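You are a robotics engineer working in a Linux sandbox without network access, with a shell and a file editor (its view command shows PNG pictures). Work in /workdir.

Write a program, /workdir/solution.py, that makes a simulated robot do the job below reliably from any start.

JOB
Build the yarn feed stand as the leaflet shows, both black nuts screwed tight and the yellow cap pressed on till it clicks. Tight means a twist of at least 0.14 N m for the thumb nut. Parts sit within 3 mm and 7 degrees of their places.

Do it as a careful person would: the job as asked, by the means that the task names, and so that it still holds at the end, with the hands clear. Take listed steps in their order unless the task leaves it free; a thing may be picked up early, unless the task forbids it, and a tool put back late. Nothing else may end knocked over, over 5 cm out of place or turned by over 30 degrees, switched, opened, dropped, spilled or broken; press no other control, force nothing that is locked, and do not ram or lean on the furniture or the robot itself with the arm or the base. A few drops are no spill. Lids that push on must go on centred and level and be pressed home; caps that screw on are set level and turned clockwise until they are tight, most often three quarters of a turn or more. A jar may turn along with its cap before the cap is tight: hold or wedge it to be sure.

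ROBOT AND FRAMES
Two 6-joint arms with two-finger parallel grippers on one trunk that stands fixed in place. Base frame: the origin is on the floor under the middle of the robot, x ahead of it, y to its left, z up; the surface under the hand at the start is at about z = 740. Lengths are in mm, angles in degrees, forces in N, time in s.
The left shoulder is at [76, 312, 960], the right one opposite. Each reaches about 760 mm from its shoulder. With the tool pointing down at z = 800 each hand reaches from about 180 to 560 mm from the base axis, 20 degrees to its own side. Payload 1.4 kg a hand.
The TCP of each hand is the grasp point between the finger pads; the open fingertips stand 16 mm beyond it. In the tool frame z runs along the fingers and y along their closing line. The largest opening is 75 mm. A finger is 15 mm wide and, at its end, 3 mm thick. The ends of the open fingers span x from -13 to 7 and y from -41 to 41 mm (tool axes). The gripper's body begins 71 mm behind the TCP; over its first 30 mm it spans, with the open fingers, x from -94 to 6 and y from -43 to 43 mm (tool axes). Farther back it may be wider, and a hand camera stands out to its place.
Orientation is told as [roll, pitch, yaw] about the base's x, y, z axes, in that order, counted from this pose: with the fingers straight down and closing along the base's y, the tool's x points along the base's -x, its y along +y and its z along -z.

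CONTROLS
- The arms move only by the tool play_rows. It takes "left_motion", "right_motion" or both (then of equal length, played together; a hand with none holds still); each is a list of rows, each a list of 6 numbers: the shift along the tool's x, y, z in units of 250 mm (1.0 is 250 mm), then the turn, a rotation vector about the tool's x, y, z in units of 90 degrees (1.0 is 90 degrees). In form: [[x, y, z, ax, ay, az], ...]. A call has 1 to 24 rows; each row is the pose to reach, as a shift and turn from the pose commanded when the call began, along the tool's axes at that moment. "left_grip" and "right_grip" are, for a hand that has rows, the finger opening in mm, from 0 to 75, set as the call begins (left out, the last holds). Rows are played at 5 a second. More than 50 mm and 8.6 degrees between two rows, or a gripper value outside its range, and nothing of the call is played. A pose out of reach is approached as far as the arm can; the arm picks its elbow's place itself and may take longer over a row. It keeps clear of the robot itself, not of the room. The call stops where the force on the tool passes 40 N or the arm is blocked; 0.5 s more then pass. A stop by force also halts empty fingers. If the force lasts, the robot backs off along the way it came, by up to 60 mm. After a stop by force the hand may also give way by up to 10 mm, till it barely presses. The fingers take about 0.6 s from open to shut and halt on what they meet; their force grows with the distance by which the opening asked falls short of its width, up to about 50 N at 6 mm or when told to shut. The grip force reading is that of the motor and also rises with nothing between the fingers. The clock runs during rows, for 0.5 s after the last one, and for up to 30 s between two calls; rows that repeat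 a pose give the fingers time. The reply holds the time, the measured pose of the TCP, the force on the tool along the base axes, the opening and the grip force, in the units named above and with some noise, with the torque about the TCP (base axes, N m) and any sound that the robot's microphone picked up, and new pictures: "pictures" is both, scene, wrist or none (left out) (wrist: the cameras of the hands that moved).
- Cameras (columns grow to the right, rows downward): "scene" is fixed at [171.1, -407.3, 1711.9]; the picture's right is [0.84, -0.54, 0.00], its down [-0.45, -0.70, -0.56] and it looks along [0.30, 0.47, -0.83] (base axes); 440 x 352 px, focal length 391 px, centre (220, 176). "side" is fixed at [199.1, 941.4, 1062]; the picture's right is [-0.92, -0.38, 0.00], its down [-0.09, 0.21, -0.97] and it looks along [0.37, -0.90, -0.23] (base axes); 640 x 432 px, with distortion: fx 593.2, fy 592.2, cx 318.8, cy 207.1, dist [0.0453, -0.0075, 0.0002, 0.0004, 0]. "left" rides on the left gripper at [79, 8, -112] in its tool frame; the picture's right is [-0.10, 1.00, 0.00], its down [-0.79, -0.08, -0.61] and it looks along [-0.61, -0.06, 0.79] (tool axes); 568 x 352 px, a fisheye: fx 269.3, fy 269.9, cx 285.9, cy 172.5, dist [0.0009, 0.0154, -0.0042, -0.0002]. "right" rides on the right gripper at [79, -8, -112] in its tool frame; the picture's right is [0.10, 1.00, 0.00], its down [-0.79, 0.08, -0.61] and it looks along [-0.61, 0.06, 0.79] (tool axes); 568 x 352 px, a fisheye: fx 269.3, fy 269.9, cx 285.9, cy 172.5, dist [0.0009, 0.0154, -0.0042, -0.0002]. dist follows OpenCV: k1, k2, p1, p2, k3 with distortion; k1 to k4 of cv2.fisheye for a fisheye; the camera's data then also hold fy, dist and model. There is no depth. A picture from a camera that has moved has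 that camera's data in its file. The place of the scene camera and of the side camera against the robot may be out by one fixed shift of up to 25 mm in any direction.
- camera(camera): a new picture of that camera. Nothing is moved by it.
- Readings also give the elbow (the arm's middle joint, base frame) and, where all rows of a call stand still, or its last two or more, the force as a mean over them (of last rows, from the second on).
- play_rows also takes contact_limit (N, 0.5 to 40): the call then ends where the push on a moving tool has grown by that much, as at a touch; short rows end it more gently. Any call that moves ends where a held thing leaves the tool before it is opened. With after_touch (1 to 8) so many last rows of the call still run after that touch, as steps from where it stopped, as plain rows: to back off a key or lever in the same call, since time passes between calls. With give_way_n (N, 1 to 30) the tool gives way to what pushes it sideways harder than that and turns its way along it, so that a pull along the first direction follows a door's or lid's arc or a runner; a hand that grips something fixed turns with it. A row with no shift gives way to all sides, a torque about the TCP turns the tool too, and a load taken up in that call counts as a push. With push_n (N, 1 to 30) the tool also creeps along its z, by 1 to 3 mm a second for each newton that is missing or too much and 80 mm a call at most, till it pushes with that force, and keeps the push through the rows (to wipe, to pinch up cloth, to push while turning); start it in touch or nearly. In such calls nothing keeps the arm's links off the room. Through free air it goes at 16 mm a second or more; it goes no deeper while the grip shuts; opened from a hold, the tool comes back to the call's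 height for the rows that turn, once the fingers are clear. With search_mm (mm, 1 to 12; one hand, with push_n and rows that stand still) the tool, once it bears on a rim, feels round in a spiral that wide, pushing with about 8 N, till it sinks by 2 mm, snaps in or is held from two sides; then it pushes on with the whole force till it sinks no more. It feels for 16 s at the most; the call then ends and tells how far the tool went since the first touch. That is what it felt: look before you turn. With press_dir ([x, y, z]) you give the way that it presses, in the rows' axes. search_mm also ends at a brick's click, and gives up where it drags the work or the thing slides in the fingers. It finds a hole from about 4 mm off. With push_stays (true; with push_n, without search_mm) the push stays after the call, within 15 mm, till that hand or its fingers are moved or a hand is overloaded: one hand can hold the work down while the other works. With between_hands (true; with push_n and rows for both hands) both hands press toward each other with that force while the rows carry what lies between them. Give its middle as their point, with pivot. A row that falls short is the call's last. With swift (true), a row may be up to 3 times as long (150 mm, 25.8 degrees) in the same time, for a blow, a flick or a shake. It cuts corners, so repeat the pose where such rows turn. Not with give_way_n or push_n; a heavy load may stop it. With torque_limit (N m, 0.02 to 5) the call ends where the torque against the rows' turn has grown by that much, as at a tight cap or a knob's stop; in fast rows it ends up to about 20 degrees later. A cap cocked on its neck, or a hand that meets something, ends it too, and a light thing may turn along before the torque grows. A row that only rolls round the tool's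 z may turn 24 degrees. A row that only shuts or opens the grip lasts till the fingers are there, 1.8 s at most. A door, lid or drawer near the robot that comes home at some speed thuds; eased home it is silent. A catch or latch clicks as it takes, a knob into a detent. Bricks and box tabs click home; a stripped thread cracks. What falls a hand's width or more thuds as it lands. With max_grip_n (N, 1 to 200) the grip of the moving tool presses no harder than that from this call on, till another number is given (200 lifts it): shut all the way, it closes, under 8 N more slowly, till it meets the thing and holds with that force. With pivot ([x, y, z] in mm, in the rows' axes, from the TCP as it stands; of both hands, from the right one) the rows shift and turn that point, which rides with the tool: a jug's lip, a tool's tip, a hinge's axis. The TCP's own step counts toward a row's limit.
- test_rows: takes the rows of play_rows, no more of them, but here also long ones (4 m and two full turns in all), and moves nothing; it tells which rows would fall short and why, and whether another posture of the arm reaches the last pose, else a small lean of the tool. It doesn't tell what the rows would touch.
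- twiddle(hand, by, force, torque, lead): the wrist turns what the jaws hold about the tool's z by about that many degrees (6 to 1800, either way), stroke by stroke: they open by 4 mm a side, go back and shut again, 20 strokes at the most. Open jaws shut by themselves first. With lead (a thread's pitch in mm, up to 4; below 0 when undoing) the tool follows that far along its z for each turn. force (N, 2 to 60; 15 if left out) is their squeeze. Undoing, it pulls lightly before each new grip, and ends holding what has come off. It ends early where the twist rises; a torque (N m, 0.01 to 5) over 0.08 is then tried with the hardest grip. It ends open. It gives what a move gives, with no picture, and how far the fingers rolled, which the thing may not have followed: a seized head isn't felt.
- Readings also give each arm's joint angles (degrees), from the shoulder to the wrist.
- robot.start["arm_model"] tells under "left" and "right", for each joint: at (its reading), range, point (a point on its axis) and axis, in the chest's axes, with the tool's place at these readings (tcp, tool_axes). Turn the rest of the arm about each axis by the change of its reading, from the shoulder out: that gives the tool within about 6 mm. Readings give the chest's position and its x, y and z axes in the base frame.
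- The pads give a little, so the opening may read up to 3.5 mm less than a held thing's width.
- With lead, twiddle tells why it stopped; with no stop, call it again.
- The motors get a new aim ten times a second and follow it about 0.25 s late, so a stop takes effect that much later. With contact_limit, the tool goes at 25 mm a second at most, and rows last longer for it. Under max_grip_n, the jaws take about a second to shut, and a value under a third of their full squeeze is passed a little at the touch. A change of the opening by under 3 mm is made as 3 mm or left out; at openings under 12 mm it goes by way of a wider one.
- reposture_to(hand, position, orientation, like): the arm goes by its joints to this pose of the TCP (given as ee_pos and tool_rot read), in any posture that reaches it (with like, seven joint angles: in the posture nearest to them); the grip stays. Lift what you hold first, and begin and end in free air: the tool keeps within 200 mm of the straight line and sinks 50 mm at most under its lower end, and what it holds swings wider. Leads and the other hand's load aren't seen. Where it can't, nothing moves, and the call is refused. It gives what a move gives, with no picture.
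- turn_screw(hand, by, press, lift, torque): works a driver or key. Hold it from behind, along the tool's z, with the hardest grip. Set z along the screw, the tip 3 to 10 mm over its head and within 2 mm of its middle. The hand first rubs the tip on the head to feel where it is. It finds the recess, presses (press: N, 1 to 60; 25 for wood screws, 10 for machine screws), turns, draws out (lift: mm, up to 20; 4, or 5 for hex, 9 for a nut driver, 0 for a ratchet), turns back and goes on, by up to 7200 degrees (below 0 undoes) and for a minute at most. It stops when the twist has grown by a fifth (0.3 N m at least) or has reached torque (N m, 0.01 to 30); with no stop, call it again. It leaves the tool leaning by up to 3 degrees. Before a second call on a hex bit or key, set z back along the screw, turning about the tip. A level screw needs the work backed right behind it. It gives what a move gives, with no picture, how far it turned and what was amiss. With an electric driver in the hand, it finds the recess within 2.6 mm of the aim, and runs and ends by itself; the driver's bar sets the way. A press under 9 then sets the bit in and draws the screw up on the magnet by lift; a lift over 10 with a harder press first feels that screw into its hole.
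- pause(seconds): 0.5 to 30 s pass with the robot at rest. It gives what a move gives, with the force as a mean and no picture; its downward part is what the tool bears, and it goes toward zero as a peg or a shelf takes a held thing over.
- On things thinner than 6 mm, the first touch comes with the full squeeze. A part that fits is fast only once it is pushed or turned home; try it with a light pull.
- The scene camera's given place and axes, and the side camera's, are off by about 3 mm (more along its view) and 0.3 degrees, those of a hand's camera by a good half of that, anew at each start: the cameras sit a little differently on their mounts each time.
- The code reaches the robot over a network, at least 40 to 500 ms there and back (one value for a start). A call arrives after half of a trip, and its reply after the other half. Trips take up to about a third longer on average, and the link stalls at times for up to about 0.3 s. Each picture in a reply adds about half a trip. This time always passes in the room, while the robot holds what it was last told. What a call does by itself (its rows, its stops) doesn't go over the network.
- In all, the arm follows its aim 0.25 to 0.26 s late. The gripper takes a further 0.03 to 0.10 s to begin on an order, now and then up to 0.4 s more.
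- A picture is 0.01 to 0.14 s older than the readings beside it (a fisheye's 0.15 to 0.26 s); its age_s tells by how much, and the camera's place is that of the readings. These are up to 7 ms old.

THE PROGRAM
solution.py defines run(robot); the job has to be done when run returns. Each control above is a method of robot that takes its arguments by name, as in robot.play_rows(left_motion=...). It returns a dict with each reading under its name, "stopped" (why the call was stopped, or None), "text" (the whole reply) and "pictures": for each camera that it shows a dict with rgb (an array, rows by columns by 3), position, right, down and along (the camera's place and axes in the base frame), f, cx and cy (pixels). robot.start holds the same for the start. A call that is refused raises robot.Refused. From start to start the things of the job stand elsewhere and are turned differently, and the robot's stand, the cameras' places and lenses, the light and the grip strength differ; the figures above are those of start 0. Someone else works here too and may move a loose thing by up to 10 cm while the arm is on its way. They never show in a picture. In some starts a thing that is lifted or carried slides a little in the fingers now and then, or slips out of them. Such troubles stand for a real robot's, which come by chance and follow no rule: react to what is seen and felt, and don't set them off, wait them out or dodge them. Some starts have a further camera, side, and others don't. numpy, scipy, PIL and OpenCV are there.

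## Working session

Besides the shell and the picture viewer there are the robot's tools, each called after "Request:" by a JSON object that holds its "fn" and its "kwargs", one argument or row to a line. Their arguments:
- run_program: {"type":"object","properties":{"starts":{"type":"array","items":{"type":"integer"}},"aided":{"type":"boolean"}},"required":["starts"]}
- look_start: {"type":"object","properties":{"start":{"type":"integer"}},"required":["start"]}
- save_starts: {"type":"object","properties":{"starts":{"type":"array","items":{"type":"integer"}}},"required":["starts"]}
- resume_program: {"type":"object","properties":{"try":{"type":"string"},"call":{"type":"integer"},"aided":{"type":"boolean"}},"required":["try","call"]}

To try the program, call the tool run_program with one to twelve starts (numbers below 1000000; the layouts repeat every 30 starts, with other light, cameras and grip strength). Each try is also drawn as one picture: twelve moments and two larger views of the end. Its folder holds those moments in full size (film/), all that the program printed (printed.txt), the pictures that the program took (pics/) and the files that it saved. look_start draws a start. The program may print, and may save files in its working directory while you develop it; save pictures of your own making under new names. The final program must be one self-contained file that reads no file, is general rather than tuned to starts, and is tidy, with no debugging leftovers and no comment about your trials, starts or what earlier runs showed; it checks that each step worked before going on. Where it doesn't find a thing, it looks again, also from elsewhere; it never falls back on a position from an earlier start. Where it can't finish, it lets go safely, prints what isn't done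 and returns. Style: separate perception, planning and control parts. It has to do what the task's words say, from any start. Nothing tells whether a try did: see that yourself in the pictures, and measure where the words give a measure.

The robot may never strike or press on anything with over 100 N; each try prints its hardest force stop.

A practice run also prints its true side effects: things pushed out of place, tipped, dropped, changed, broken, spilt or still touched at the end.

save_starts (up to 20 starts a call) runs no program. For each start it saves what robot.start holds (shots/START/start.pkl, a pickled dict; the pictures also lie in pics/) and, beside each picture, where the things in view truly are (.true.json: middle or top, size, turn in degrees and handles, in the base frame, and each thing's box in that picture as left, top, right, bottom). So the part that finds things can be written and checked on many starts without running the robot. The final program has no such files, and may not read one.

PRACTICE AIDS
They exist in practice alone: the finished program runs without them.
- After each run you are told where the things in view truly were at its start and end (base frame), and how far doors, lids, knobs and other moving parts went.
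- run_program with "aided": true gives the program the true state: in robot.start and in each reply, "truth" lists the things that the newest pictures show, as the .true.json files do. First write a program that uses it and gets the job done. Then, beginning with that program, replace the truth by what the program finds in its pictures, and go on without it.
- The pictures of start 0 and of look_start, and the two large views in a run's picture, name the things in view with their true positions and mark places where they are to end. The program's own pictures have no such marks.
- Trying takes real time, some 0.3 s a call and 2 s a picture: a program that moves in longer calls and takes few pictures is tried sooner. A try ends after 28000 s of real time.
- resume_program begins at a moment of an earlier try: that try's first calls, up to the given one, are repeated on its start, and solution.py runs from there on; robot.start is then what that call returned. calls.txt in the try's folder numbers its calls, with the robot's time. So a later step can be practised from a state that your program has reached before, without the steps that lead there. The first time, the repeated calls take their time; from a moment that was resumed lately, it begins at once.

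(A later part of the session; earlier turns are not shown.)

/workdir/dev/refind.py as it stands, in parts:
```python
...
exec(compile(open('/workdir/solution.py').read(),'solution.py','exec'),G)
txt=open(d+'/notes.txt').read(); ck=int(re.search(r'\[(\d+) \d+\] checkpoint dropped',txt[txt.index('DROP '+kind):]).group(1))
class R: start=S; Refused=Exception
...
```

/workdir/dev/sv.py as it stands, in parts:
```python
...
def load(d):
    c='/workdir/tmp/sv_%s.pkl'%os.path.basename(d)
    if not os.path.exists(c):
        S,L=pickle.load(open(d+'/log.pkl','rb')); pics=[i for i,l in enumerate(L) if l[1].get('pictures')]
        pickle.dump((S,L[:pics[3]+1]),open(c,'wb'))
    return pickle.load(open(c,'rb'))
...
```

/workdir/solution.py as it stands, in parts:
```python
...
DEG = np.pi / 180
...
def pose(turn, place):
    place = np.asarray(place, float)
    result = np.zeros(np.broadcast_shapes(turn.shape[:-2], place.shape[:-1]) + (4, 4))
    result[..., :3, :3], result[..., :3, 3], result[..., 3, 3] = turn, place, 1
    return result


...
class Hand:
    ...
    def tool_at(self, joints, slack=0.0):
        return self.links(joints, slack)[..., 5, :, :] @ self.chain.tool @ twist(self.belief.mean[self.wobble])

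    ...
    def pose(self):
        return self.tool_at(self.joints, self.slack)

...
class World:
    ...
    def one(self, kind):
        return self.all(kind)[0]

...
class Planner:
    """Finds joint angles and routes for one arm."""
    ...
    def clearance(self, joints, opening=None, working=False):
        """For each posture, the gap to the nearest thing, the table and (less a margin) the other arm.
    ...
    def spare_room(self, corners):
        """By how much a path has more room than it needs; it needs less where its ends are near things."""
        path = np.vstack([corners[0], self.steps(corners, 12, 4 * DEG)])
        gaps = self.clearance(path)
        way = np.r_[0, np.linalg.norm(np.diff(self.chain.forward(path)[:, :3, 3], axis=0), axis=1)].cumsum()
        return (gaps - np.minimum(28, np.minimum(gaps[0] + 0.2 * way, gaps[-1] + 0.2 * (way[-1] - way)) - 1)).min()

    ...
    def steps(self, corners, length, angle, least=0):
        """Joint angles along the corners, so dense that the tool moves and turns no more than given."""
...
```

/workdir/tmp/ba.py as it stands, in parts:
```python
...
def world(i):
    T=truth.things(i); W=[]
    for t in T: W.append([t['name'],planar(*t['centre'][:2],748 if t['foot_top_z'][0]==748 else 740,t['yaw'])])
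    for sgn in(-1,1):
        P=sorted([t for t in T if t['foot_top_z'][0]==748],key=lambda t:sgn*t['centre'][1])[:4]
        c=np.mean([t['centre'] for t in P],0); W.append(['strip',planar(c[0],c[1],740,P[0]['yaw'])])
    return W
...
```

View /workdir/tmp/m.png

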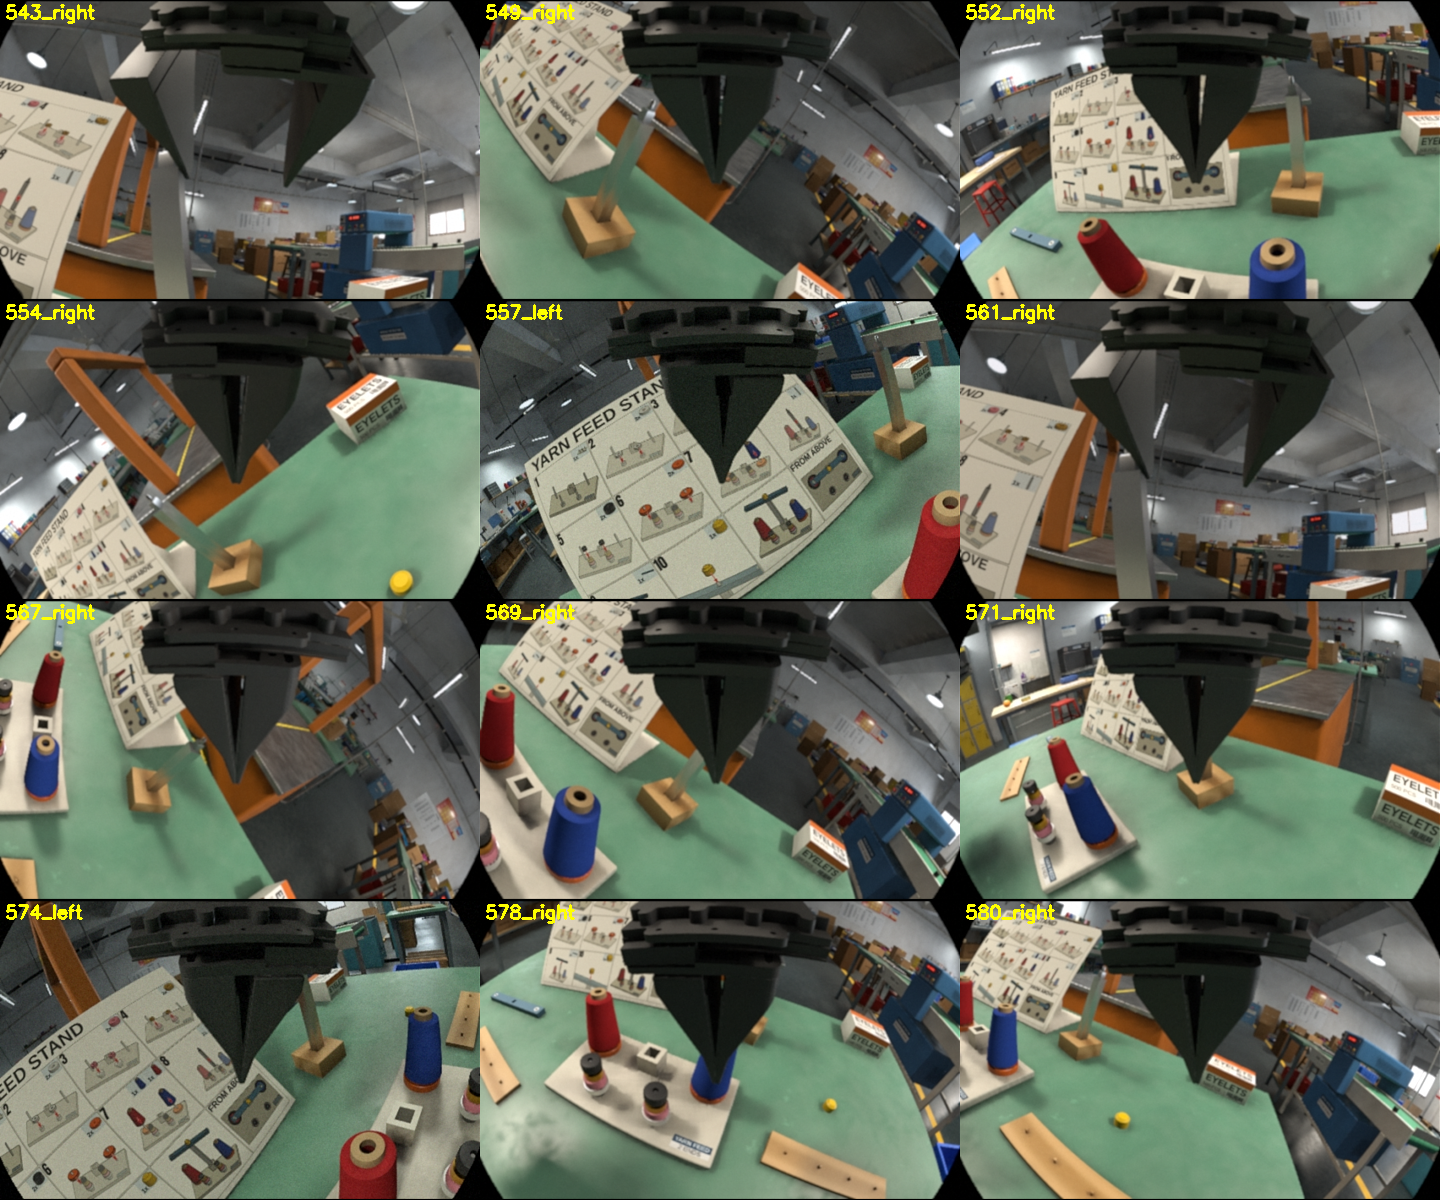

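```bash
cd /workdir; cat dev/ov.py; grep -A3 "plan right mast" runs/02[457]_*/notes.txt | grep -v "^--" | sed 's/runs\///; s/_start/ /; s/\/notes.txt//' | grep -v "lifted\|shut" | cut -c1-100 | head -70
```

```text
"""ov.py RUN FROMCK CALL[:side][@x,y,w] ... : replays run from checkpoint and draws the model after each of these calls -> tmp/m.png"""
import sys,glob,pickle,os,time,io
os.environ['OMP_NUM_THREADS']=os.environ['OPENBLAS_NUM_THREADS']='1'
import numpy as np,cv2
d=sorted(glob.glob('/workdir/runs/'+sys.argv[1]+'*'))[-1]
S,LOG=pickle.load(open(d+'/log.pkl','rb'))
G={}; os.makedirs('/tmp/rp',exist_ok=True); os.chdir('/tmp/rp')
exec(compile(open(os.environ.get('SOL',d+'/solution.py')).read(),'solution.py','exec'),G)
ck=int(sys.argv[2]); first=int(open(d+'/first.txt').read()) if os.path.exists(d+'/first.txt') else 0; G['REPLAY']=True
want=[]
for a in sys.argv[3:]:
    a,_,c=a.partition('@'); n,_,s=a.partition(':'); want.append((int(n),s,[int(v) for v in c.split(',')] if c else None))
class End(BaseException): pass
class Fake:
    class Refused(Exception): pass
    start=S; n=at=max(ck,first)
    def __getattr__(s,name):
        def f(**k):
            while k.get('pictures') and s.n-first<len(LOG) and not LOG[s.n-first][1].get('pictures'): s.n+=1
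            if s.n>=max(w[0] for w in want) or s.n-first>=len(LOG): raise End
            if k.get('pictures') or not LOG[s.n-first][1].get('pictures'): s.n+=1
            s.at=s.n; return LOG[s.n-first-1][2]
        return f
if ck:
    import zlib,base64
    G['CKPT']=base64.b64encode(zlib.compress(open(d+'/ck_%d.pkl'%ck,'rb').read()))
ims=[]; fake=Fake()
W=G['World']; sv=W.survey; acc=W.accept
def accept(self,thing,m):
    b=thing.pose; acc(self,thing,m)
    if any(w[0]==fake.n for w in want): print(fake.n,m.view.hand.side,thing.kind,'share %.2f %.2f len %d sur %.0f'%(m.edge_share,m.colour_share,m.length,getattr(m,'surprise',0)),'moved',(G['untwist'](G['invert'](b)@thing.pose)*[1,1,1,57,57,57]).round(1))
W.accept=accept
def survey(self,views):
    r=sv(self,views)
    for view,(n,s,c) in [(v,w) for w in want for v in views]:
        if n==fake.n and s in('',view.hand.side[0]):
            im=(np.clip(view.rgb/1.9,0,1)**.8*255).astype(np.uint8)[...,::-1]
            x,y,w=c or (284,176,568); h=w*352//568; sc=640/w
            x,y=567-x,351-y
            M=np.array([[-sc,0,320+sc*x],[0,-sc,198+sc*y]]); big=cv2.warpAffine(im,M,(640,396),flags=cv2.INTER_CUBIC)
            for t in self.things:
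                if t.known:
                    cam=view.hand.camera; fr=G['invert'](cam)@t.pose
                    others=[(G['invert'](p)@cam,so) for p,so in self.solids([t])+[q for h_ in self.hands.values() for q in h_.solids()]]
                    m=G['Match'](view,t.shape,fr,None,others)
                    for p in view.project(G['apply'](fr,m.edges[:,:3])):
                        cv2.circle(big,tuple((M@np.r_[p,1]*8).astype(int)),6,{True:(0,255,255),False:(0,0,255),None:(255,0,255)}[r.get(t)],-1,cv2.LINE_AA,3)
            cv2.putText(big,'%d %s'%(n,view.hand.side),(5,18),0,.6,(0,255,255),2); ims.append(big)
    return r
W.survey=survey
G.update(S0=S,L0=LOG,ck0=ck,first0=first)
if os.environ.get('PRE'): exec(os.environ['PRE'],G)
try: G['run'](fake)
except End: pass
cols=2
while len(ims)%cols: ims.append(ims[0]*0)
if ims: cv2.imwrite('/workdir/tmp/m.png',np.vstack([np.hstack(ims[i:i+cols]) for i in range(0,len(ims),cols)]))
if os.environ.get('POST'): G['LOG']=LOG; exec(os.environ['POST'],G)
024 122:[467 1185] plan right mast 45
024 122-[472 1203] take mast [-0.45  0.24 -0.03]
024 122-[482 1222] shifted right block [-5.5 13.4 -0.   0.   0.   0. ] 0.30 14
024 126:[575 1324] plan right mast 65
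024 126-[581 1341] take mast [-0.9  -1.12 -0.1 ]
024 126-[592 1361] shifted left block [-13.6  -2.6  -0.    0.    0.   -0.4] 0.56 3
024 129:[489 1230] plan right mast 60
024 129-[495 1249] take mast [ 1.88 -0.87  0.64]
024 129-[497 1254] take mast [ 0.29 -2.89 -0.6 ]
024 129-[499 1259] take mast [ 1.97 -2.4  -0.1 ]
024 130:[492 1182] plan right mast 80
024 130-[499 1205] take mast [-2.22 -0.43 -1.44]
024 130-[501 1210] take mast [-2.09 -1.68 -0.72]
024 130-[503 1214] take mast [ 2.41 -1.47 -0.32]
024 137:[419 978] plan right mast 50
024 137-[424 996] take mast [ 0.65 -2.28 -1.12]
024 137-[426 1001] take mast [ 0.72 -2.51 -0.16]
024 137-[428 1005] take mast [-0.47  0.71  1.24]
024 137:[486 1126] plan right mast 40
024 137-[491 1143] take mast [-2.15  1.34  0.87]
024 137-[493 1148] take mast [-1.56 -0.64 -0.8 ]
024 140:[500 1276] plan right mast 80
024 140-[506 1295] take mast [-2.15  0.56  0.03]
024 140-[508 1300] take mast [ 1.46 -2.06  1.02]
024 140-[510 1305] take mast [ 2.41 -1.31 -0.13]
024 141:[551 1493] plan right mast 80
024 141-[555 1510] LOST mast [729. -98. 746.]
024 141-[555 1510] TROUBLE the mast is not where it was
024 141-[559 1517] search ['mast'] [729.31 -98.43 740.  ]
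024 141:[563 1526] plan right mast 75
024 141-[568 1544] take mast [-7.94 -0.8   2.02]
024 141-[570 1550] take mast [-5.52 -0.96  2.72]
024 141-[572 1555] take mast [-0.29  0.63  0.12]
024 143:[491 1247] plan right mast 70
024 143-[498 1269] take mast [-3.99 -1.71 -0.44]
024 143-[500 1274] take mast [-2.29 -1.81 -0.14]
024 143-[502 1279] take mast [ 0.41 -2.5   0.37]
024 152:[470 1150] plan right mast 45
024 152-[476 1170] take mast [ 1.82 -1.05  0.87]
024 152-[478 1174] take mast [-0.17 -0.22  0.1 ]
024 167:[414 1175] plan right mast 45
024 167-[419 1195] take mast [ 0.44 -1.05 -0.5 ]
024 167-[427 1211] shifted right red cone [7.9 2.8 0.1 0.  0.  0. ] 0.60 1
024 167:[482 1357] plan right mast 40
024 167-[488 1377] take mast [-0.63 -1.01  0.7 ]
024 167-[498 1401] held mast True True [76.71  0.2  93.48] 17.6 0.5
024 170:[480 1251] plan right mast 80
024 170-[486 1274] take mast [-0.33  0.88  1.51]
024 170-[497 1296] shifted left block [-11.3  -6.4  -0.    0.    0.   -0. ] 0.22 9
024 171:[468 1097] plan right mast 80
024 171-[474 1116] take mast [-0.03  0.75 -0.17]
024 171-[484 1134] held mast True True [120.26  -0.52  18.23] 17.4 0.63
025 180:[557 1295] plan right mast 75
025 180-[563 1315] take mast [-0.34 -0.65  1.02]
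025 182:[506 1209] plan right mast 45
025 182-[513 1229] take mast [ 0.02 -3.31  1.06]
025 182-[515 1233] take mast [ 0.74 -0.96  1.69]
025 182-[517 1238] take mast [-4.3   0.61 -0.63]
025 184:[606 1617] plan right mast 50
025 184-[613 1638] take mast [ 1.11 -1.57  0.32]
025 186:[523 1299] plan right mast 70
025 186-[529 1318] take mast [ 2.54 -1.47  0.96]
025 186-[531 1322] take mast [ 3.96 -1.87  1.16]
025 186-[533 1327] take mast [ 2.27 -1.33  0.32]
025 189:[524 1399] plan right mast 60
025 189-[530 1419] take mast [ 3.97 -2.01 -1.27]
025 189-[532 1424] take mast [ 1.23 -3.29  0.38]
025 189-[534 1429] take mast [ 3.24 -1.18 -0.22]
025 191:[482 1240] plan right mast 75
025 191-[489 1264] take mast [ 3.13 -2.27  1.52]
```

```bash
cd /workdir; cat tmp/dbg.py; ls runs/024_start141/ck_* | tr '\n' ' '; KIND=mast PRE="$(cat tmp/dbg.py)" python3 dev/ov.py 024_start141 551 555 559 561 563 566 568 2>&1 | tail -30
```

```text
import os
KIND=os.environ['KIND']
_t=World.track
def _tr(self,thing,views,may_shift=True):
    if thing.kind==KIND:
        for view in views:
            m=self.match(thing,view).fit()
            if m.visible():
                idx=view.index(view.project(apply(m.frame,m.inside))); h=view.hsv[idx]
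                px,nm,ln=m.outline(); off,con=view.find_edges(px,nm,1.0)
                print('DBG',CUR[0].n,view.hand.side,'edge %.2f least %.2f col %.2f con %.2f sur %.0f len %d exp %.2f'%(m.edge_share,m.least_share,m.colour_share,m.contrast,m.surprise,m.length,m.exposure),'hsv',np.median(h,axis=0).round(2) if len(h) else None,'contrast',np.percentile(con,[20,50,80]).round(3),'near %.2f'%(np.abs(off)<.8).mean())
    return _t(self,thing,views,may_shift)
World.track=_tr
runs/024_start141/ck_106.pkl runs/024_start141/ck_127.pkl runs/024_start141/ck_149.pkl runs/024_start141/ck_15.pkl runs/024_start141/ck_306.pkl runs/024_start141/ck_39.pkl runs/024_start141/ck_435.pkl runs/024_start141/ck_458.pkl runs/024_start141/ck_494.pkl runs/024_start141/ck_522.pkl runs/024_start141/ck_551.pkl runs/024_start141/ck_597.pkl runs/024_start141/ck_61.pkl runs/024_start141/ck_631.pkl runs/024_start141/ck_655.pkl runs/024_start141/ck_677.pkl runs/024_start141/ck_83.pkl DBG 555 right edge 0.27 least 0.00 col 0.50 con 0.00 sur 3 len 406 exp 0.47 hsv [52.09  0.08  0.87] contrast [0.01 0.03 0.14] near 0.71
mast: the mast is not where it was
561 right base share 0.96 0.99 len 179 sur 2 moved [ 0.1  0.  -0.   0.   0.  -0. ]
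561 right block share 0.91 0.98 len 335 sur 21 moved [ 0.1  0.3 -0.   0.   0.  -0. ]
561 right blue cone share 0.81 0.92 len 254 sur 3 moved [-0.  -0.1  0.  -0.1 -0.  -0. ]
563 right block share 0.92 1.00 len 330 sur 7 moved [ 0.   0.2 -0.   0.   0.  -0. ]
563 right mast share 0.75 0.50 len 294 sur 3 moved [ 0.   0.1 -0.  -0.8  0.5 -0.1]
DBG 566 right edge 0.78 least 0.43 col 0.50 con 0.00 sur 5 len 293 exp 0.44 hsv [70.81  0.08  0.5 ] contrast [0.2  0.41 0.61] near 0.82
566 right mast share 0.78 0.50 len 295 sur 6 moved [ 0.   0.1 -0.1  0.5 -0.9 -0.1]
DBG 568 right edge 0.97 least 0.92 col 0.50 con 0.00 sur 4 len 526 exp 0.68 hsv [63.95  0.09  0.51] contrast [0.14 0.29 0.55] near 0.96
568 right mast share 0.96 0.50 len 520 sur 3 moved [ 0.1 -0.   0.   0.1 -0.3  0. ]
```

View /workdir/tmp/m.png

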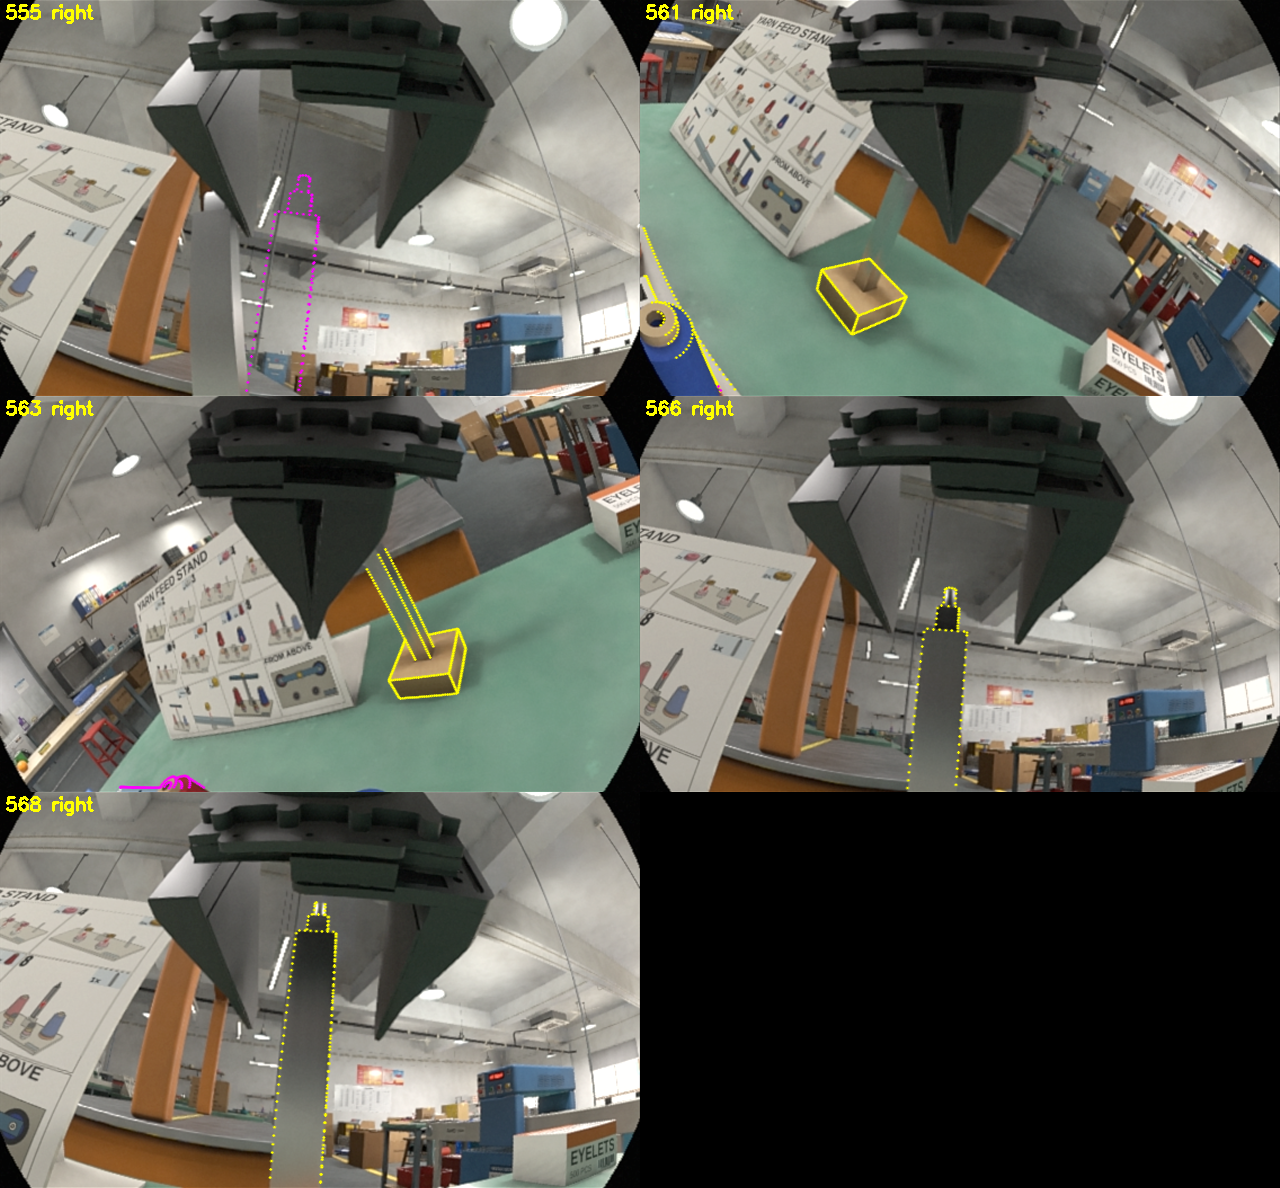

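```bash
cd /workdir; cat tmp/q.py; python3 tmp/q.py 024_start141 551 568 right | cut -c1-220; python3 - <<'EOF'
import pickle
S,L=pickle.load(open('/workdir/runs/024_start141/log.pkl','rb'))
for i,(n,k,r) in enumerate(L):
    if 500<i+1<575 and r.get('truth'):
        for t in r['truth']:
            if 'mast' in str(t.get('name',t)) and 'cap' not in str(t.get('name')): print(i+1,{a:b for a,b in t.items() if a not in('box','boxes','handles')})
EOF
```

```text
import pickle,sys,glob,numpy as np
np.set_printoptions(precision=1,suppress=True,linewidth=200)
d=sorted(glob.glob('/workdir/runs/'+sys.argv[1]+'*'))[-1]
S,L=pickle.load(open(d+'/log.pkl','rb'))
side=sys.argv[4] if len(sys.argv)>4 else 'right'
for n in range(int(sys.argv[2]),int(sys.argv[3])+1):
    name,k,r=L[n-1]
    m=k.get(side+'_motion')
    print(n,name,len(m) if m else None,(np.array(m[-1])*[250,250,250,90,90,90]) if m else '', 'pos',r[side+'_ee_pos'],'rot',r[side+'_tool_rot'],'q',np.array(r[side+'_joint angles'])[[0,1,3,4,5,6]],'F',r[side+'_ft_force'],(r['stopped'] or '')[:50])
551 play_rows 2 [0. 0. 0. 0. 0. 0.] pos [482.7, -178.6, 875.2] rot [27.6, -13.6, -14.1] q [ 6.2 29.7 95.5 32.3 68.7 21.1] F [-1.1, -0.3, 0.6] 
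552 play_rows None  pos [482.8, -178.4, 875.1] rot [27.6, -13.6, -14.0] q [ 6.2 29.7 95.4 32.3 68.7 21.2] F [-1.8, 0.1, 0.3] 
553 play_rows 24 [-218.1  118.1   77.4   23.6  -61.6  -16.3] pos [722.9, -94.6, 914.6] rot [2.1, -75.4, -14.2] q [ 24.6  61.9  56.3 -10.2 125.1  11.1] F [-6.2, -4.2, -0.2] 
554 play_rows 11 [-14.6  21.8  -4.3   6.3  -9.1   3.9] pos [729.1, -75.1, 929.9] rot [30.0, -83.7, -48.9] q [ 28.   68.4  48.6 -19.  136.5   8.9] F [-5.6, -4.6, 0.9] 
555 play_rows 2 [0. 0. 0. 0. 0. 0.] pos [729.1, -75.0, 930.0] rot [30.1, -83.7, -49.1] q [ 28.   68.4  48.5 -19.  136.5   8.9] F [-7.2, -4.4, 1.1] 
556 play_rows None  pos [729.1, -74.8, 930.1] rot [30.4, -83.7, -49.4] q [ 28.   68.4  48.5 -19.  136.6   8.9] F [-6.3, -3.8, 1.0] 
557 play_rows 3 [-4.7 -5.1  0.6 -0.1  0.8 -0.4] pos [730.4, -75.4, 931.3] rot [32.1, -83.7, -51.1] q [ 27.9  68.5  48.1 -18.9 136.5   8.9] F [4.2, 1.1, 0.3] 
558 play_rows 2 [ 0.  0.  0. -0. -0.  0.] pos [730.3, -75.6, 930.8] rot [32.2, -83.7, -51.2] q [ 27.9  68.5  48.2 -19.  136.5   9. ] F [4.2, 2.1, 0.6] 
559 play_rows 8 [-13.    2.2 -47.9   0.1  -0.8   1.9] pos [688.3, -58.4, 929.1] rot [26.2, -83.2, -44.7] q [ 31.4  59.7  65.1 -25.4 139.4  10.2] F [5.3, 3.3, -0.9] 
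560 play_rows 15 [  -0.7 -105.   -32.   -17.5   41.8  -39.1] pos [621.5, -148.2, 952.2] rot [-26.1, -35.0, 28.8] q [ 21.7  50.6  46.1  45.8 111.9  -6.3] F [-2.0, 0.4, -0.3] 
561 play_rows 2 [0. 0. 0. 0. 0. 0.] pos [621.5, -147.9, 952.1] rot [-25.8, -35.0, 28.8] q [ 21.6  50.6  46.1  45.8 111.5  -6.3] F [-0.6, -0.3, 1.3] 
562 play_rows 11 [ -9.7  71.8 -48.3 -45.6   0.2  34.3] pos [580.0, -71.2, 943.4] rot [40.3, -27.7, -8.8] q [14.6 43.  65.4 30.8 63.1 23.2] F [3.2, 1.7, 0.3] 
563 play_rows 2 [0. 0. 0. 0. 0. 0.] pos [579.9, -71.1, 943.6] rot [40.4, -27.6, -8.8] q [14.6 43.  65.4 30.8 63.  23.2] F [4.1, 1.7, 0.1] 
564 play_rows 24 [ -70.3  -96.5 -113.6   48.3  -20.3  -15.8] pos [601.5, -227.4, 1009.0] rot [-15.7, -49.9, 4.7] q [ 13.8  29.6  72.9  29.7 112.6   6.4] F [-3.6, -1.4, -1.4] 
565 play_rows 23 [ -9.8 179.8 113.3   4.  -27.1  16.8] pos [727.3, -74.4, 934.8] rot [29.5, -79.9, -47.6] q [ 27.6  66.5  47.8 -11.8 134.6  13.8] F [-2.8, -1.7, 1.0] 
566 play_rows 2 [0. 0. 0. 0. 0. 0.] pos [727.3, -74.4, 934.6] rot [29.4, -79.9, -47.5] q [ 27.6  66.5  47.8 -11.8 134.6  13.8] F [-4.1, -1.5, 0.0] 
567 play_rows 13 [32.7  1.3 14.7 -2.1  2.8 -0.3] pos [738.5, -74.0, 893.3] rot [22.4, -77.5, -38.6] q [ 26.6  73.1  41.6  -9.3 131.3  15.1] F [-3.2, -1.6, 0.5] 
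568 play_rows 2 [0. 0. 0. 0. 0. 0.] pos [738.5, -74.0, 893.3] rot [22.4, -77.5, -38.6] q [ 26.6  73.1  41.6  -9.3 131.3  15.1] F [-2.7, -0.5, 0.4] 
501 {'name': 'square mast', 'centre': [739.0, -73.0, 837.0], 'size': [18.0, 18.0, 183.0], 'yaw': -107.0, 'tilt': 0, 'foot_top_z': [746.0, 929.0]}
502 {'name': 'square mast', 'centre': [739.0, -73.0, 837.0], 'size': [18.0, 18.0, 183.0], 'yaw': -107.0, 'tilt': 0, 'foot_top_z': [746.0, 929.0]}
503 {'name': 'square mast', 'centre': [739.0, -73.0, 837.0], 'size': [18.0, 18.0, 183.0], 'yaw': -107.0, 'tilt': 0, 'foot_top_z': [746.0, 929.0]}
504 {'name': 'square mast', 'centre': [739.0, -73.0, 837.0], 'size': [18.0, 18.0, 183.0], 'yaw': -107.0, 'tilt': 0, 'foot_top_z': [746.0, 929.0]}
505 {'name': 'square mast', 'centre': [739.0, -73.0, 837.0], 'size': [18.0, 18.0, 183.0], 'yaw': -107.0, 'tilt': 0, 'foot_top_z': [746.0, 929.0]}
506 {'name': 'square mast', 'centre': [739.0, -73.0, 837.0], 'size': [18.0, 18.0, 183.0], 'yaw': -107.0, 'tilt': 0, 'foot_top_z': [746.0, 929.0]}
507 {'name': 'square mast', 'centre': [739.0, -73.0, 837.0], 'size': [18.0, 18.0, 183.0], 'yaw': -107.0, 'tilt': 0, 'foot_top_z': [746.0, 929.0]}
508 {'name': 'square mast', 'centre': [739.0, -73.0, 837.0], 'size': [18.0, 18.0, 183.0], 'yaw': -107.0, 'tilt': 0, 'foot_top_z': [746.0, 929.0]}
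509 {'name': 'square mast', 'centre': [739.0, -73.0, 837.0], 'size': [18.0, 18.0, 183.0], 'yaw': -107.0, 'tilt': 0, 'foot_top_z': [746.0, 929.0]}
510 {'name': 'square mast', 'centre': [739.0, -73.0, 837.0], 'size': [18.0, 18.0, 183.0], 'yaw': -107.0, 'tilt': 0, 'foot_top_z': [746.0, 929.0]}
511 {'name': 'square mast', 'centre': [739.0, -73.0, 837.0], 'size': [18.0, 18.0, 183.0], 'yaw': -107.0, 'tilt': 0, 'foot_top_z': [746.0, 929.0]}
512 {'name': 'square mast', 'centre': [739.0, -73.0, 837.0], 'size': [18.0, 18.0, 183.0], 'yaw': -107.0, 'tilt': 0, 'foot_top_z': [746.0, 929.0]}
513 {'name': 'square mast', 'centre': [739.0, -73.0, 837.0], 'size': [18.0, 18.0, 183.0], 'yaw': -107.0, 'tilt': 0, 'foot_top_z': [746.0, 929.0]}
514 {'name': 'square mast', 'centre': [739.0, -73.0, 837.0], 'size': [18.0, 18.0, 183.0], 'yaw': -107.0, 'tilt': 0, 'foot_top_z': [746.0, 929.0]}
515 {'name': 'square mast', 'centre': [739.0, -73.0, 837.0], 'size': [18.0, 18.0, 183.0], 'yaw': -107.0, 'tilt': 0, 'foot_top_z': [746.0, 929.0]}
516 {'name': 'square mast', 'centre': [739.0, -73.0, 837.0], 'size': [18.0, 18.0, 183.0], 'yaw': -107.0, 'tilt': 0, 'foot_top_z': [746.0, 929.0]}
517 {'name': 'square mast', 'centre': [739.0, -73.0, 837.0], 'size': [18.0, 18.0, 183.0], 'yaw': -107.0, 'tilt': 0, 'foot_top_z': [746.0, 929.0]}
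518 {'name': 'square mast', 'centre': [739.0, -73.0, 837.0], 'size': [18.0, 18.0, 183.0], 'yaw': -107.0, 'tilt': 0, 'foot_top_z': [746.0, 929.0]}
519 {'name': 'square mast', 'centre': [739.0, -73.0, 837.0], 'size': [18.0, 18.0, 183.0], 'yaw': -107.0, 'tilt': 0, 'foot_top_z': [746.0, 929.0]}
520 {'name': 'square mast', 'centre': [739.0, -73.0, 837.0], 'size': [18.0, 18.0, 183.0], 'yaw': -107.0, 'tilt': 0, 'foot_top_z': [746.0, 929.0]}
521 {'name': 'square mast', 'centre': [739.0, -73.0, 837.0], 'size': [18.0, 18.0, 183.0], 'yaw': -107.0, 'tilt': 0, 'foot_top_z': [746.0, 929.0]}
522 {'name': 'square mast', 'centre': [739.0, -73.0, 837.0], 'size': [18.0, 18.0, 183.0], 'yaw': -107.0, 'tilt': 0, 'foot_top_z': [746.0, 929.0]}
523 {'name': 'square mast', 'centre': [739.0, -73.0, 837.0], 'size': [18.0, 18.0, 183.0], 'yaw': -107.0, 'tilt': 0, 'foot_top_z': [746.0, 929.0]}
524 {'name': 'square mast', 'centre': [739.0, -73.0, 837.0], 'size': [18.0, 18.0, 183.0], 'yaw': -107.0, 'tilt': 0, 'foot_top_z': [746.0, 929.0]}
525 {'name': 'square mast', 'centre': [739.0, -73.0, 837.0], 'size': [18.0, 18.0, 183.0], 'yaw': -107.0, 'tilt': 0, 'foot_top_z': [746.0, 929.0]}
526 {'name': 'square mast', 'centre': [739.0, -73.0, 837.0], 'size': [18.0, 18.0, 183.0], 'yaw': -107.0, 'tilt': 0, 'foot_top_z': [746.0, 929.0]}
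527 {'name': 'square mast', 'centre': [739.0, -73.0, 837.0], 'size': [18.0, 18.0, 183.0], 'yaw': -107.0, 'tilt': 0, 'foot_top_z': [746.0, 929.0]}
528 {'name': 'square mast', 'centre': [739.0, -73.0, 837.0], 'size': [18.0, 18.0, 183.0], 'yaw': -107.0, 'tilt': 0, 'foot_top_z': [746.0, 929.0]}
529 {'name': 'square mast', 'centre': [739.0, -73.0, 837.0], 'size': [18.0, 18.0, 183.0], 'yaw': -107.0, 'tilt': 0, 'foot_top_z': [746.0, 929.0]}
530 {'name': 'square mast', 'centre': [739.0, -73.0, 837.0], 'size': [18.0, 18.0, 183.0], 'yaw': -107.0, 'tilt': 0, 'foot_top_z': [746.0, 929.0]}
531 {'name': 'square mast', 'centre': [739.0, -73.0, 837.0], 'size': [18.0, 18.0, 183.0], 'yaw': -107.0, 'tilt': 0, 'foot_top_z': [746.0, 929.0]}
532 {'name': 'square mast', 'centre': [739.0, -73.0, 837.0], 'size': [18.0, 18.0, 183.0], 'yaw': -107.0, 'tilt': 0, 'foot_top_z': [746.0, 929.0]}
533 {'name': 'square mast', 'centre': [739.0, -73.0, 837.0], 'size': [18.0, 18.0, 183.0], 'yaw': -107.0, 'tilt': 0, 'foot_top_z': [746.0, 929.0]}
534 {'name': 'square mast', 'centre': [739.0, -73.0, 837.0], 'size': [18.0, 18.0, 183.0], 'yaw': -107.0, 'tilt': 0, 'foot_top_z': [746.0, 929.0]}
535 {'name': 'square mast', 'centre': [739.0, -73.0, 837.0], 'size': [18.0, 18.0, 183.0], 'yaw': -107.0, 'tilt': 0, 'foot_top_z': [746.0, 929.0]}
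536 {'name': 'square mast', 'centre': [739.0, -73.0, 837.0], 'size': [18.0, 18.0, 183.0], 'yaw': -107.0, 'tilt': 0, 'foot_top_z': [746.0, 929.0]}
537 {'name': 'square mast', 'centre': [739.0, -73.0, 837.0], 'size': [18.0, 18.0, 183.0], 'yaw': -107.0, 'tilt': 0, 'foot_top_z': [746.0, 929.0]}
538 {'name': 'square mast', 'centre': [739.0, -73.0, 837.0], 'size': [18.0, 18.0, 183.0], 'yaw': -107.0, 'tilt': 0, 'foot_top_z': [746.0, 929.0]}
539 {'name': 'square mast', 'centre': [739.0, -73.0, 837.0], 'size': [18.0, 18.0, 183.0], 'yaw': -107.0, 'tilt': 0, 'foot_top_z': [746.0, 929.0]}
540 {'name': 'square mast', 'centre': [739.0, -73.0, 837.0], 'size': [18.0, 18.0, 183.0], 'yaw': -107.0, 'tilt': 0, 'foot_top_z': [746.0, 929.0]}
541 {'name': 'square mast', 'centre': [739.0, -73.0, 837.0], 'size': [18.0, 18.0, 183.0], 'yaw': -107.0, 'tilt': 0, 'foot_top_z': [746.0, 929.0]}
542 {'name': 'square mast', 'centre': [739.0, -73.0, 837.0], 'size': [18.0, 18.0, 183.0], 'yaw': -107.0, 'tilt': 0, 'foot_top_z': [746.0, 929.0]}
543 {'name': 'square mast', 'centre': [739.0, -73.0, 837.0], 'size': [18.0, 18.0, 183.0], 'yaw': -107.0, 'tilt': 0, 'foot_top_z': [746.0, 929.0]}
544 {'name': 'square mast', 'centre': [739.0, -73.0, 837.0], 'size': [18.0, 18.0, 183.0], 'yaw': -107.0, 'tilt': 0, 'foot_top_z': [746.0, 929.0]}
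545 {'name': 'square mast', 'centre': [739.0, -73.0, 837.0], 'size': [18.0, 18.0, 183.0], 'yaw': -107.0, 'tilt': 0, 'foot_top_z': [746.0, 929.0]}
546 {'name': 'square mast', 'centre': [739.0, -73.0, 837.0], 'size': [18.0, 18.0, 183.0], 'yaw': -107.0, 'tilt': 0, 'foot_top_z': [746.0, 929.0]}
547 {'name': 'square mast', 'centre': [739.0, -73.0, 837.0], 'size': [18.0, 18.0, 183.0], 'yaw': -107.0, 'tilt': 0, 'foot_top_z': [746.0, 929.0]}
548 {'name': 'square mast', 'centre': [739.0, -73.0, 837.0], 'size': [18.0, 18.0, 183.0], 'yaw': -107.0, 'tilt': 0, 'foot_top_z': [746.0, 929.0]}
549 {'name': 'square mast', 'centre': [739.0, -73.0, 837.0], 'size': [18.0, 18.0, 183.0], 'yaw': -107.0, 'tilt': 0, 'foot_top_z': [746.0, 929.0]}
550 {'name': 'square mast', 'centre': [739.0, -73.0, 837.0], 'size': [18.0, 18.0, 183.0], 'yaw': -107.0, 'tilt': 0, 'foot_top_z': [746.0, 929.0]}
551 {'name': 'square mast', 'centre': [739.0, -73.0, 837.0], 'size': [18.0, 18.0, 183.0], 'yaw': -107.0, 'tilt': 0, 'foot_top_z': [746.0, 929.0]}
552 {'name': 'square mast', 'centre': [739.0, -73.0, 837.0], 'size': [18.0, 18.0, 183.0], 'yaw': -107.0, 'tilt': 0, 'foot_top_z': [746.0, 929.0]}
553 {'name': 'square mast', 'centre': [742.0, -64.0, 838.0], 'size': [18.0, 18.0, 183.0], 'yaw': -107.0, 'tilt': 7, 'foot_top_z': [746.0, 930.0]}
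554 {'name': 'square mast', 'centre': [749.0, -53.0, 840.0], 'size': [18.0, 18.0, 183.0], 'yaw': -107.0, 'tilt': 14, 'foot_top_z': [749.0, 932.0]}
555 {'name': 'square mast', 'centre': [749.0, -53.0, 840.0], 'size': [18.0, 18.0, 183.0], 'yaw': -107.0, 'tilt': 14, 'foot_top_z': [749.0, 932.0]}
556 {'name': 'square mast', 'centre': [749.0, -53.0, 840.0], 'size': [18.0, 18.0, 183.0], 'yaw': -107.0, 'tilt': 14, 'foot_top_z': [749.0, 932.0]}
557 {'name': 'square mast', 'centre': [749.0, -53.0, 840.0], 'size': [18.0, 18.0, 183.0], 'yaw': -107.0, 'tilt': 14, 'foot_top_z': [749.0, 932.0]}
558 {'name': 'square mast', 'centre': [750.0, -49.0, 841.0], 'size': [18.0, 18.0, 183.0], 'yaw': -107.0, 'tilt': 17, 'foot_top_z': [750.0, 931.0]}
559 {'name': 'square mast', 'centre': [738.0, -76.0, 837.0], 'size': [18.0, 18.0, 183.0], 'yaw': -107.0, 'tilt': 0, 'foot_top_z': [746.0, 929.0]}
560 {'name': 'square mast', 'centre': [738.0, -76.0, 837.0], 'size': [18.0, 18.0, 183.0], 'yaw': -107.0, 'tilt': 0, 'foot_top_z': [746.0, 929.0]}
561 {'name': 'square mast', 'centre': [738.0, -76.0, 837.0], 'size': [18.0, 18.0, 183.0], 'yaw': -107.0, 'tilt': 0, 'foot_top_z': [746.0, 929.0]}
562 {'name': 'square mast', 'centre': [738.0, -76.0, 837.0], 'size': [18.0, 18.0, 183.0], 'yaw': -107.0, 'tilt': 0, 'foot_top_z': [746.0, 929.0]}
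563 {'name': 'square mast', 'centre': [738.0, -76.0, 837.0], 'size': [18.0, 18.0, 183.0], 'yaw': -107.0, 'tilt': 0, 'foot_top_z': [746.0, 929.0]}
564 {'name': 'square mast', 'centre': [738.0, -76.0, 837.0], 'size': [18.0, 18.0, 183.0], 'yaw': -107.0, 'tilt': 0, 'foot_top_z': [746.0, 929.0]}
565 {'name': 'square mast', 'centre': [738.0, -76.0, 837.0], 'size': [18.0, 18.0, 183.0], 'yaw': -107.0, 'tilt': 0, 'foot_top_z': [746.0, 929.0]}
566 {'name': 'square mast', 'centre': [738.0, -76.0, 837.0], 'size': [18.0, 18.0, 183.0], 'yaw': -107.0, 'tilt': 0, 'foot_top_z': [746.0, 929.0]}
567 {'name': 'square mast', 'centre': [738.0, -76.0, 837.0], 'size': [18.0, 18.0, 183.0], 'yaw': -107.0, 'tilt': 0, 'foot_top_z': [746.0, 929.0]}
568 {'name': 'square mast', 'centre': [738.0, -76.0, 837.0], 'size': [18.0, 18.0, 183.0], 'yaw': -107.0, 'tilt': 0, 'foot_top_z': [746.0, 929.0]}
569 {'name': 'square mast', 'centre': [738.0, -76.0, 837.0], 'size': [18.0, 18.0, 183.0], 'yaw': -107.0, 'tilt': 0, 'foot_top_z': [746.0, 929.0]}
570 {'name': 'square mast', 'centre': [738.0, -76.0, 837.0], 'size': [18.0, 18.0, 183.0], 'yaw': -107.0, 'tilt': 0, 'foot_top_z': [746.0, 929.0]}
571 {'name': 'square mast', 'centre': [738.0, -76.0, 837.0], 'size': [18.0, 18.0, 183.0], 'yaw': -107.0, 'tilt': 0, 'foot_top_z': [746.0, 929.0]}
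572 {'name': 'square mast', 'centre': [738.0, -76.0, 837.0], 'size': [18.0, 18.0, 183.0], 'yaw': -107.0, 'tilt': 0, 'foot_top_z': [746.0, 929.0]}
573 {'name': 'square mast', 'centre': [738.0, -75.0, 837.0], 'size': [18.0, 18.0, 183.0], 'yaw': -107.0, 'tilt': 0, 'foot_top_z': [746.0, 929.0]}
574 {'name': 'square mast', 'centre': [738.0, -75.0, 837.0], 'size': [18.0, 18.0, 183.0], 'yaw': -107.0, 'tilt': 0, 'foot_top_z': [746.0, 929.0]}
```

```bash
cd /workdir; cat > tmp/dbgr.py <<'EOF'
_rt=Planner.route
def _r(self,goal):
    c=_rt(self,goal)
    path=self.steps([self.hand.joints,*c],12,4*DEG)
    print('ROUTE',CUR[0].n,self.hand.side,'opening',self.hand.opening,'corners',len(c),'spare %.1f'%self.spare_room([self.hand.joints,*c]))
    print(np.degrees(c).round(0))
    g=self.clearance(path); g2=self.clearance(path,60.); p=self.hand.tool_at(path)[:,:3,3]
    for i in range(max(0,len(path)-22),len(path),2): print('   ',p[i].round(0),'%.0f %.0f'%(g[i],g2[i]))
    print('mast',self.world.one('mast').pose[:3,3])
    return c
Planner.route=_r
EOF
PRE="$(cat tmp/dbgr.py)" python3 dev/ov.py 024_start141 551 555 2>&1 | tail -30; grep -n "def travel" -A8 runs/024_start141/solution.py; grep -n "def approach" -A14 runs/024_start141/solution.py | tail -8
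```

```text
 [  0.   5. 100.  70.  90.   0.]]
    [424. 133. 903.] 97 98
    [415. 150. 897.] 102 103
    [405. 166. 891.] 104 104
    [394. 180. 885.] 102 102
    [382. 194. 880.] 99 99
    [379. 209. 896.] 109 109
    [374. 225. 911.] 114 114
    [368. 240. 926.] 107 107
    [361. 255. 940.] 98 98
    [352. 269. 955.] 88 88
    [342. 283. 968.] 78 78
mast [729.31 -98.43 745.99]
ROUTE 552 right opening 0.0 corners 3 spare -1.3
[[  6.  30.  95.  32.  69.  21.]
 [ 28.  69.  48. -19. 137.   9.]
 [ 28.  69.  48. -19. 137.   9.]]
    [ 632. -175.  859.] 51 51
    [ 650. -169.  863.] 39 39
    [ 666. -162.  867.] 29 29
    [ 681. -155.  872.] 24 24
    [ 694. -148.  878.] 22 14
    [ 705. -140.  884.] 24 3
    [ 714. -132.  890.] 17 -7
    [ 721. -124.  896.] 11 -7
    [ 726. -116.  902.] 4 2
    [ 729. -109.  908.] -4 11
    [ 730. -101.  913.] -4 18
mast [729.31 -98.43 745.99]
mast: the mast is not where it was
1461:    def travel(self, goal, **options):
1462-        """Follows a clear route, slowly where it is near things, since fast joints stray from it."""
1463-        legs = [(a, b) for a, b in pairwise([self.hand.joints] + self.plan.route(goal)) if np.abs(b - a).max() > 1e-6]
1464-        aims = self.plan.steps([self.aim] * 2 + [self.leading(a, b) for a, b in legs], 8.5, 1.7 * DEG)
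1465-        rows = np.cumsum(1 / np.clip(self.plan.clearance(aims) // 11, 1, 4))
1466-        self.follow(aims[np.diff(np.ceil(rows), append=np.inf) > 0], **options)
1467-
1468-    def grip(self, opening, **options):
1469-        self.play([self.aim] * 2, opening, **options)
1831-                raise Trouble(f"the {thing.kind} is not where it was")
1832-
1833-        goal = arm.reach(thing.pose @ grip)
1834-        run_ins = np.interp(-(thing.pose @ grip)[2, 2], [0.25, 0.65], [1.3, 2.5])  # a level camera has to be low
1835-        arm.travel(goal - run_ins * arm.run_in(goal), opening=handling.opening)
1836-        look(needed=True)
1837-        for _ in range(4):
1838-            down = arm.swing(apply(thing.pose @ grip, FINGERTIP))
```

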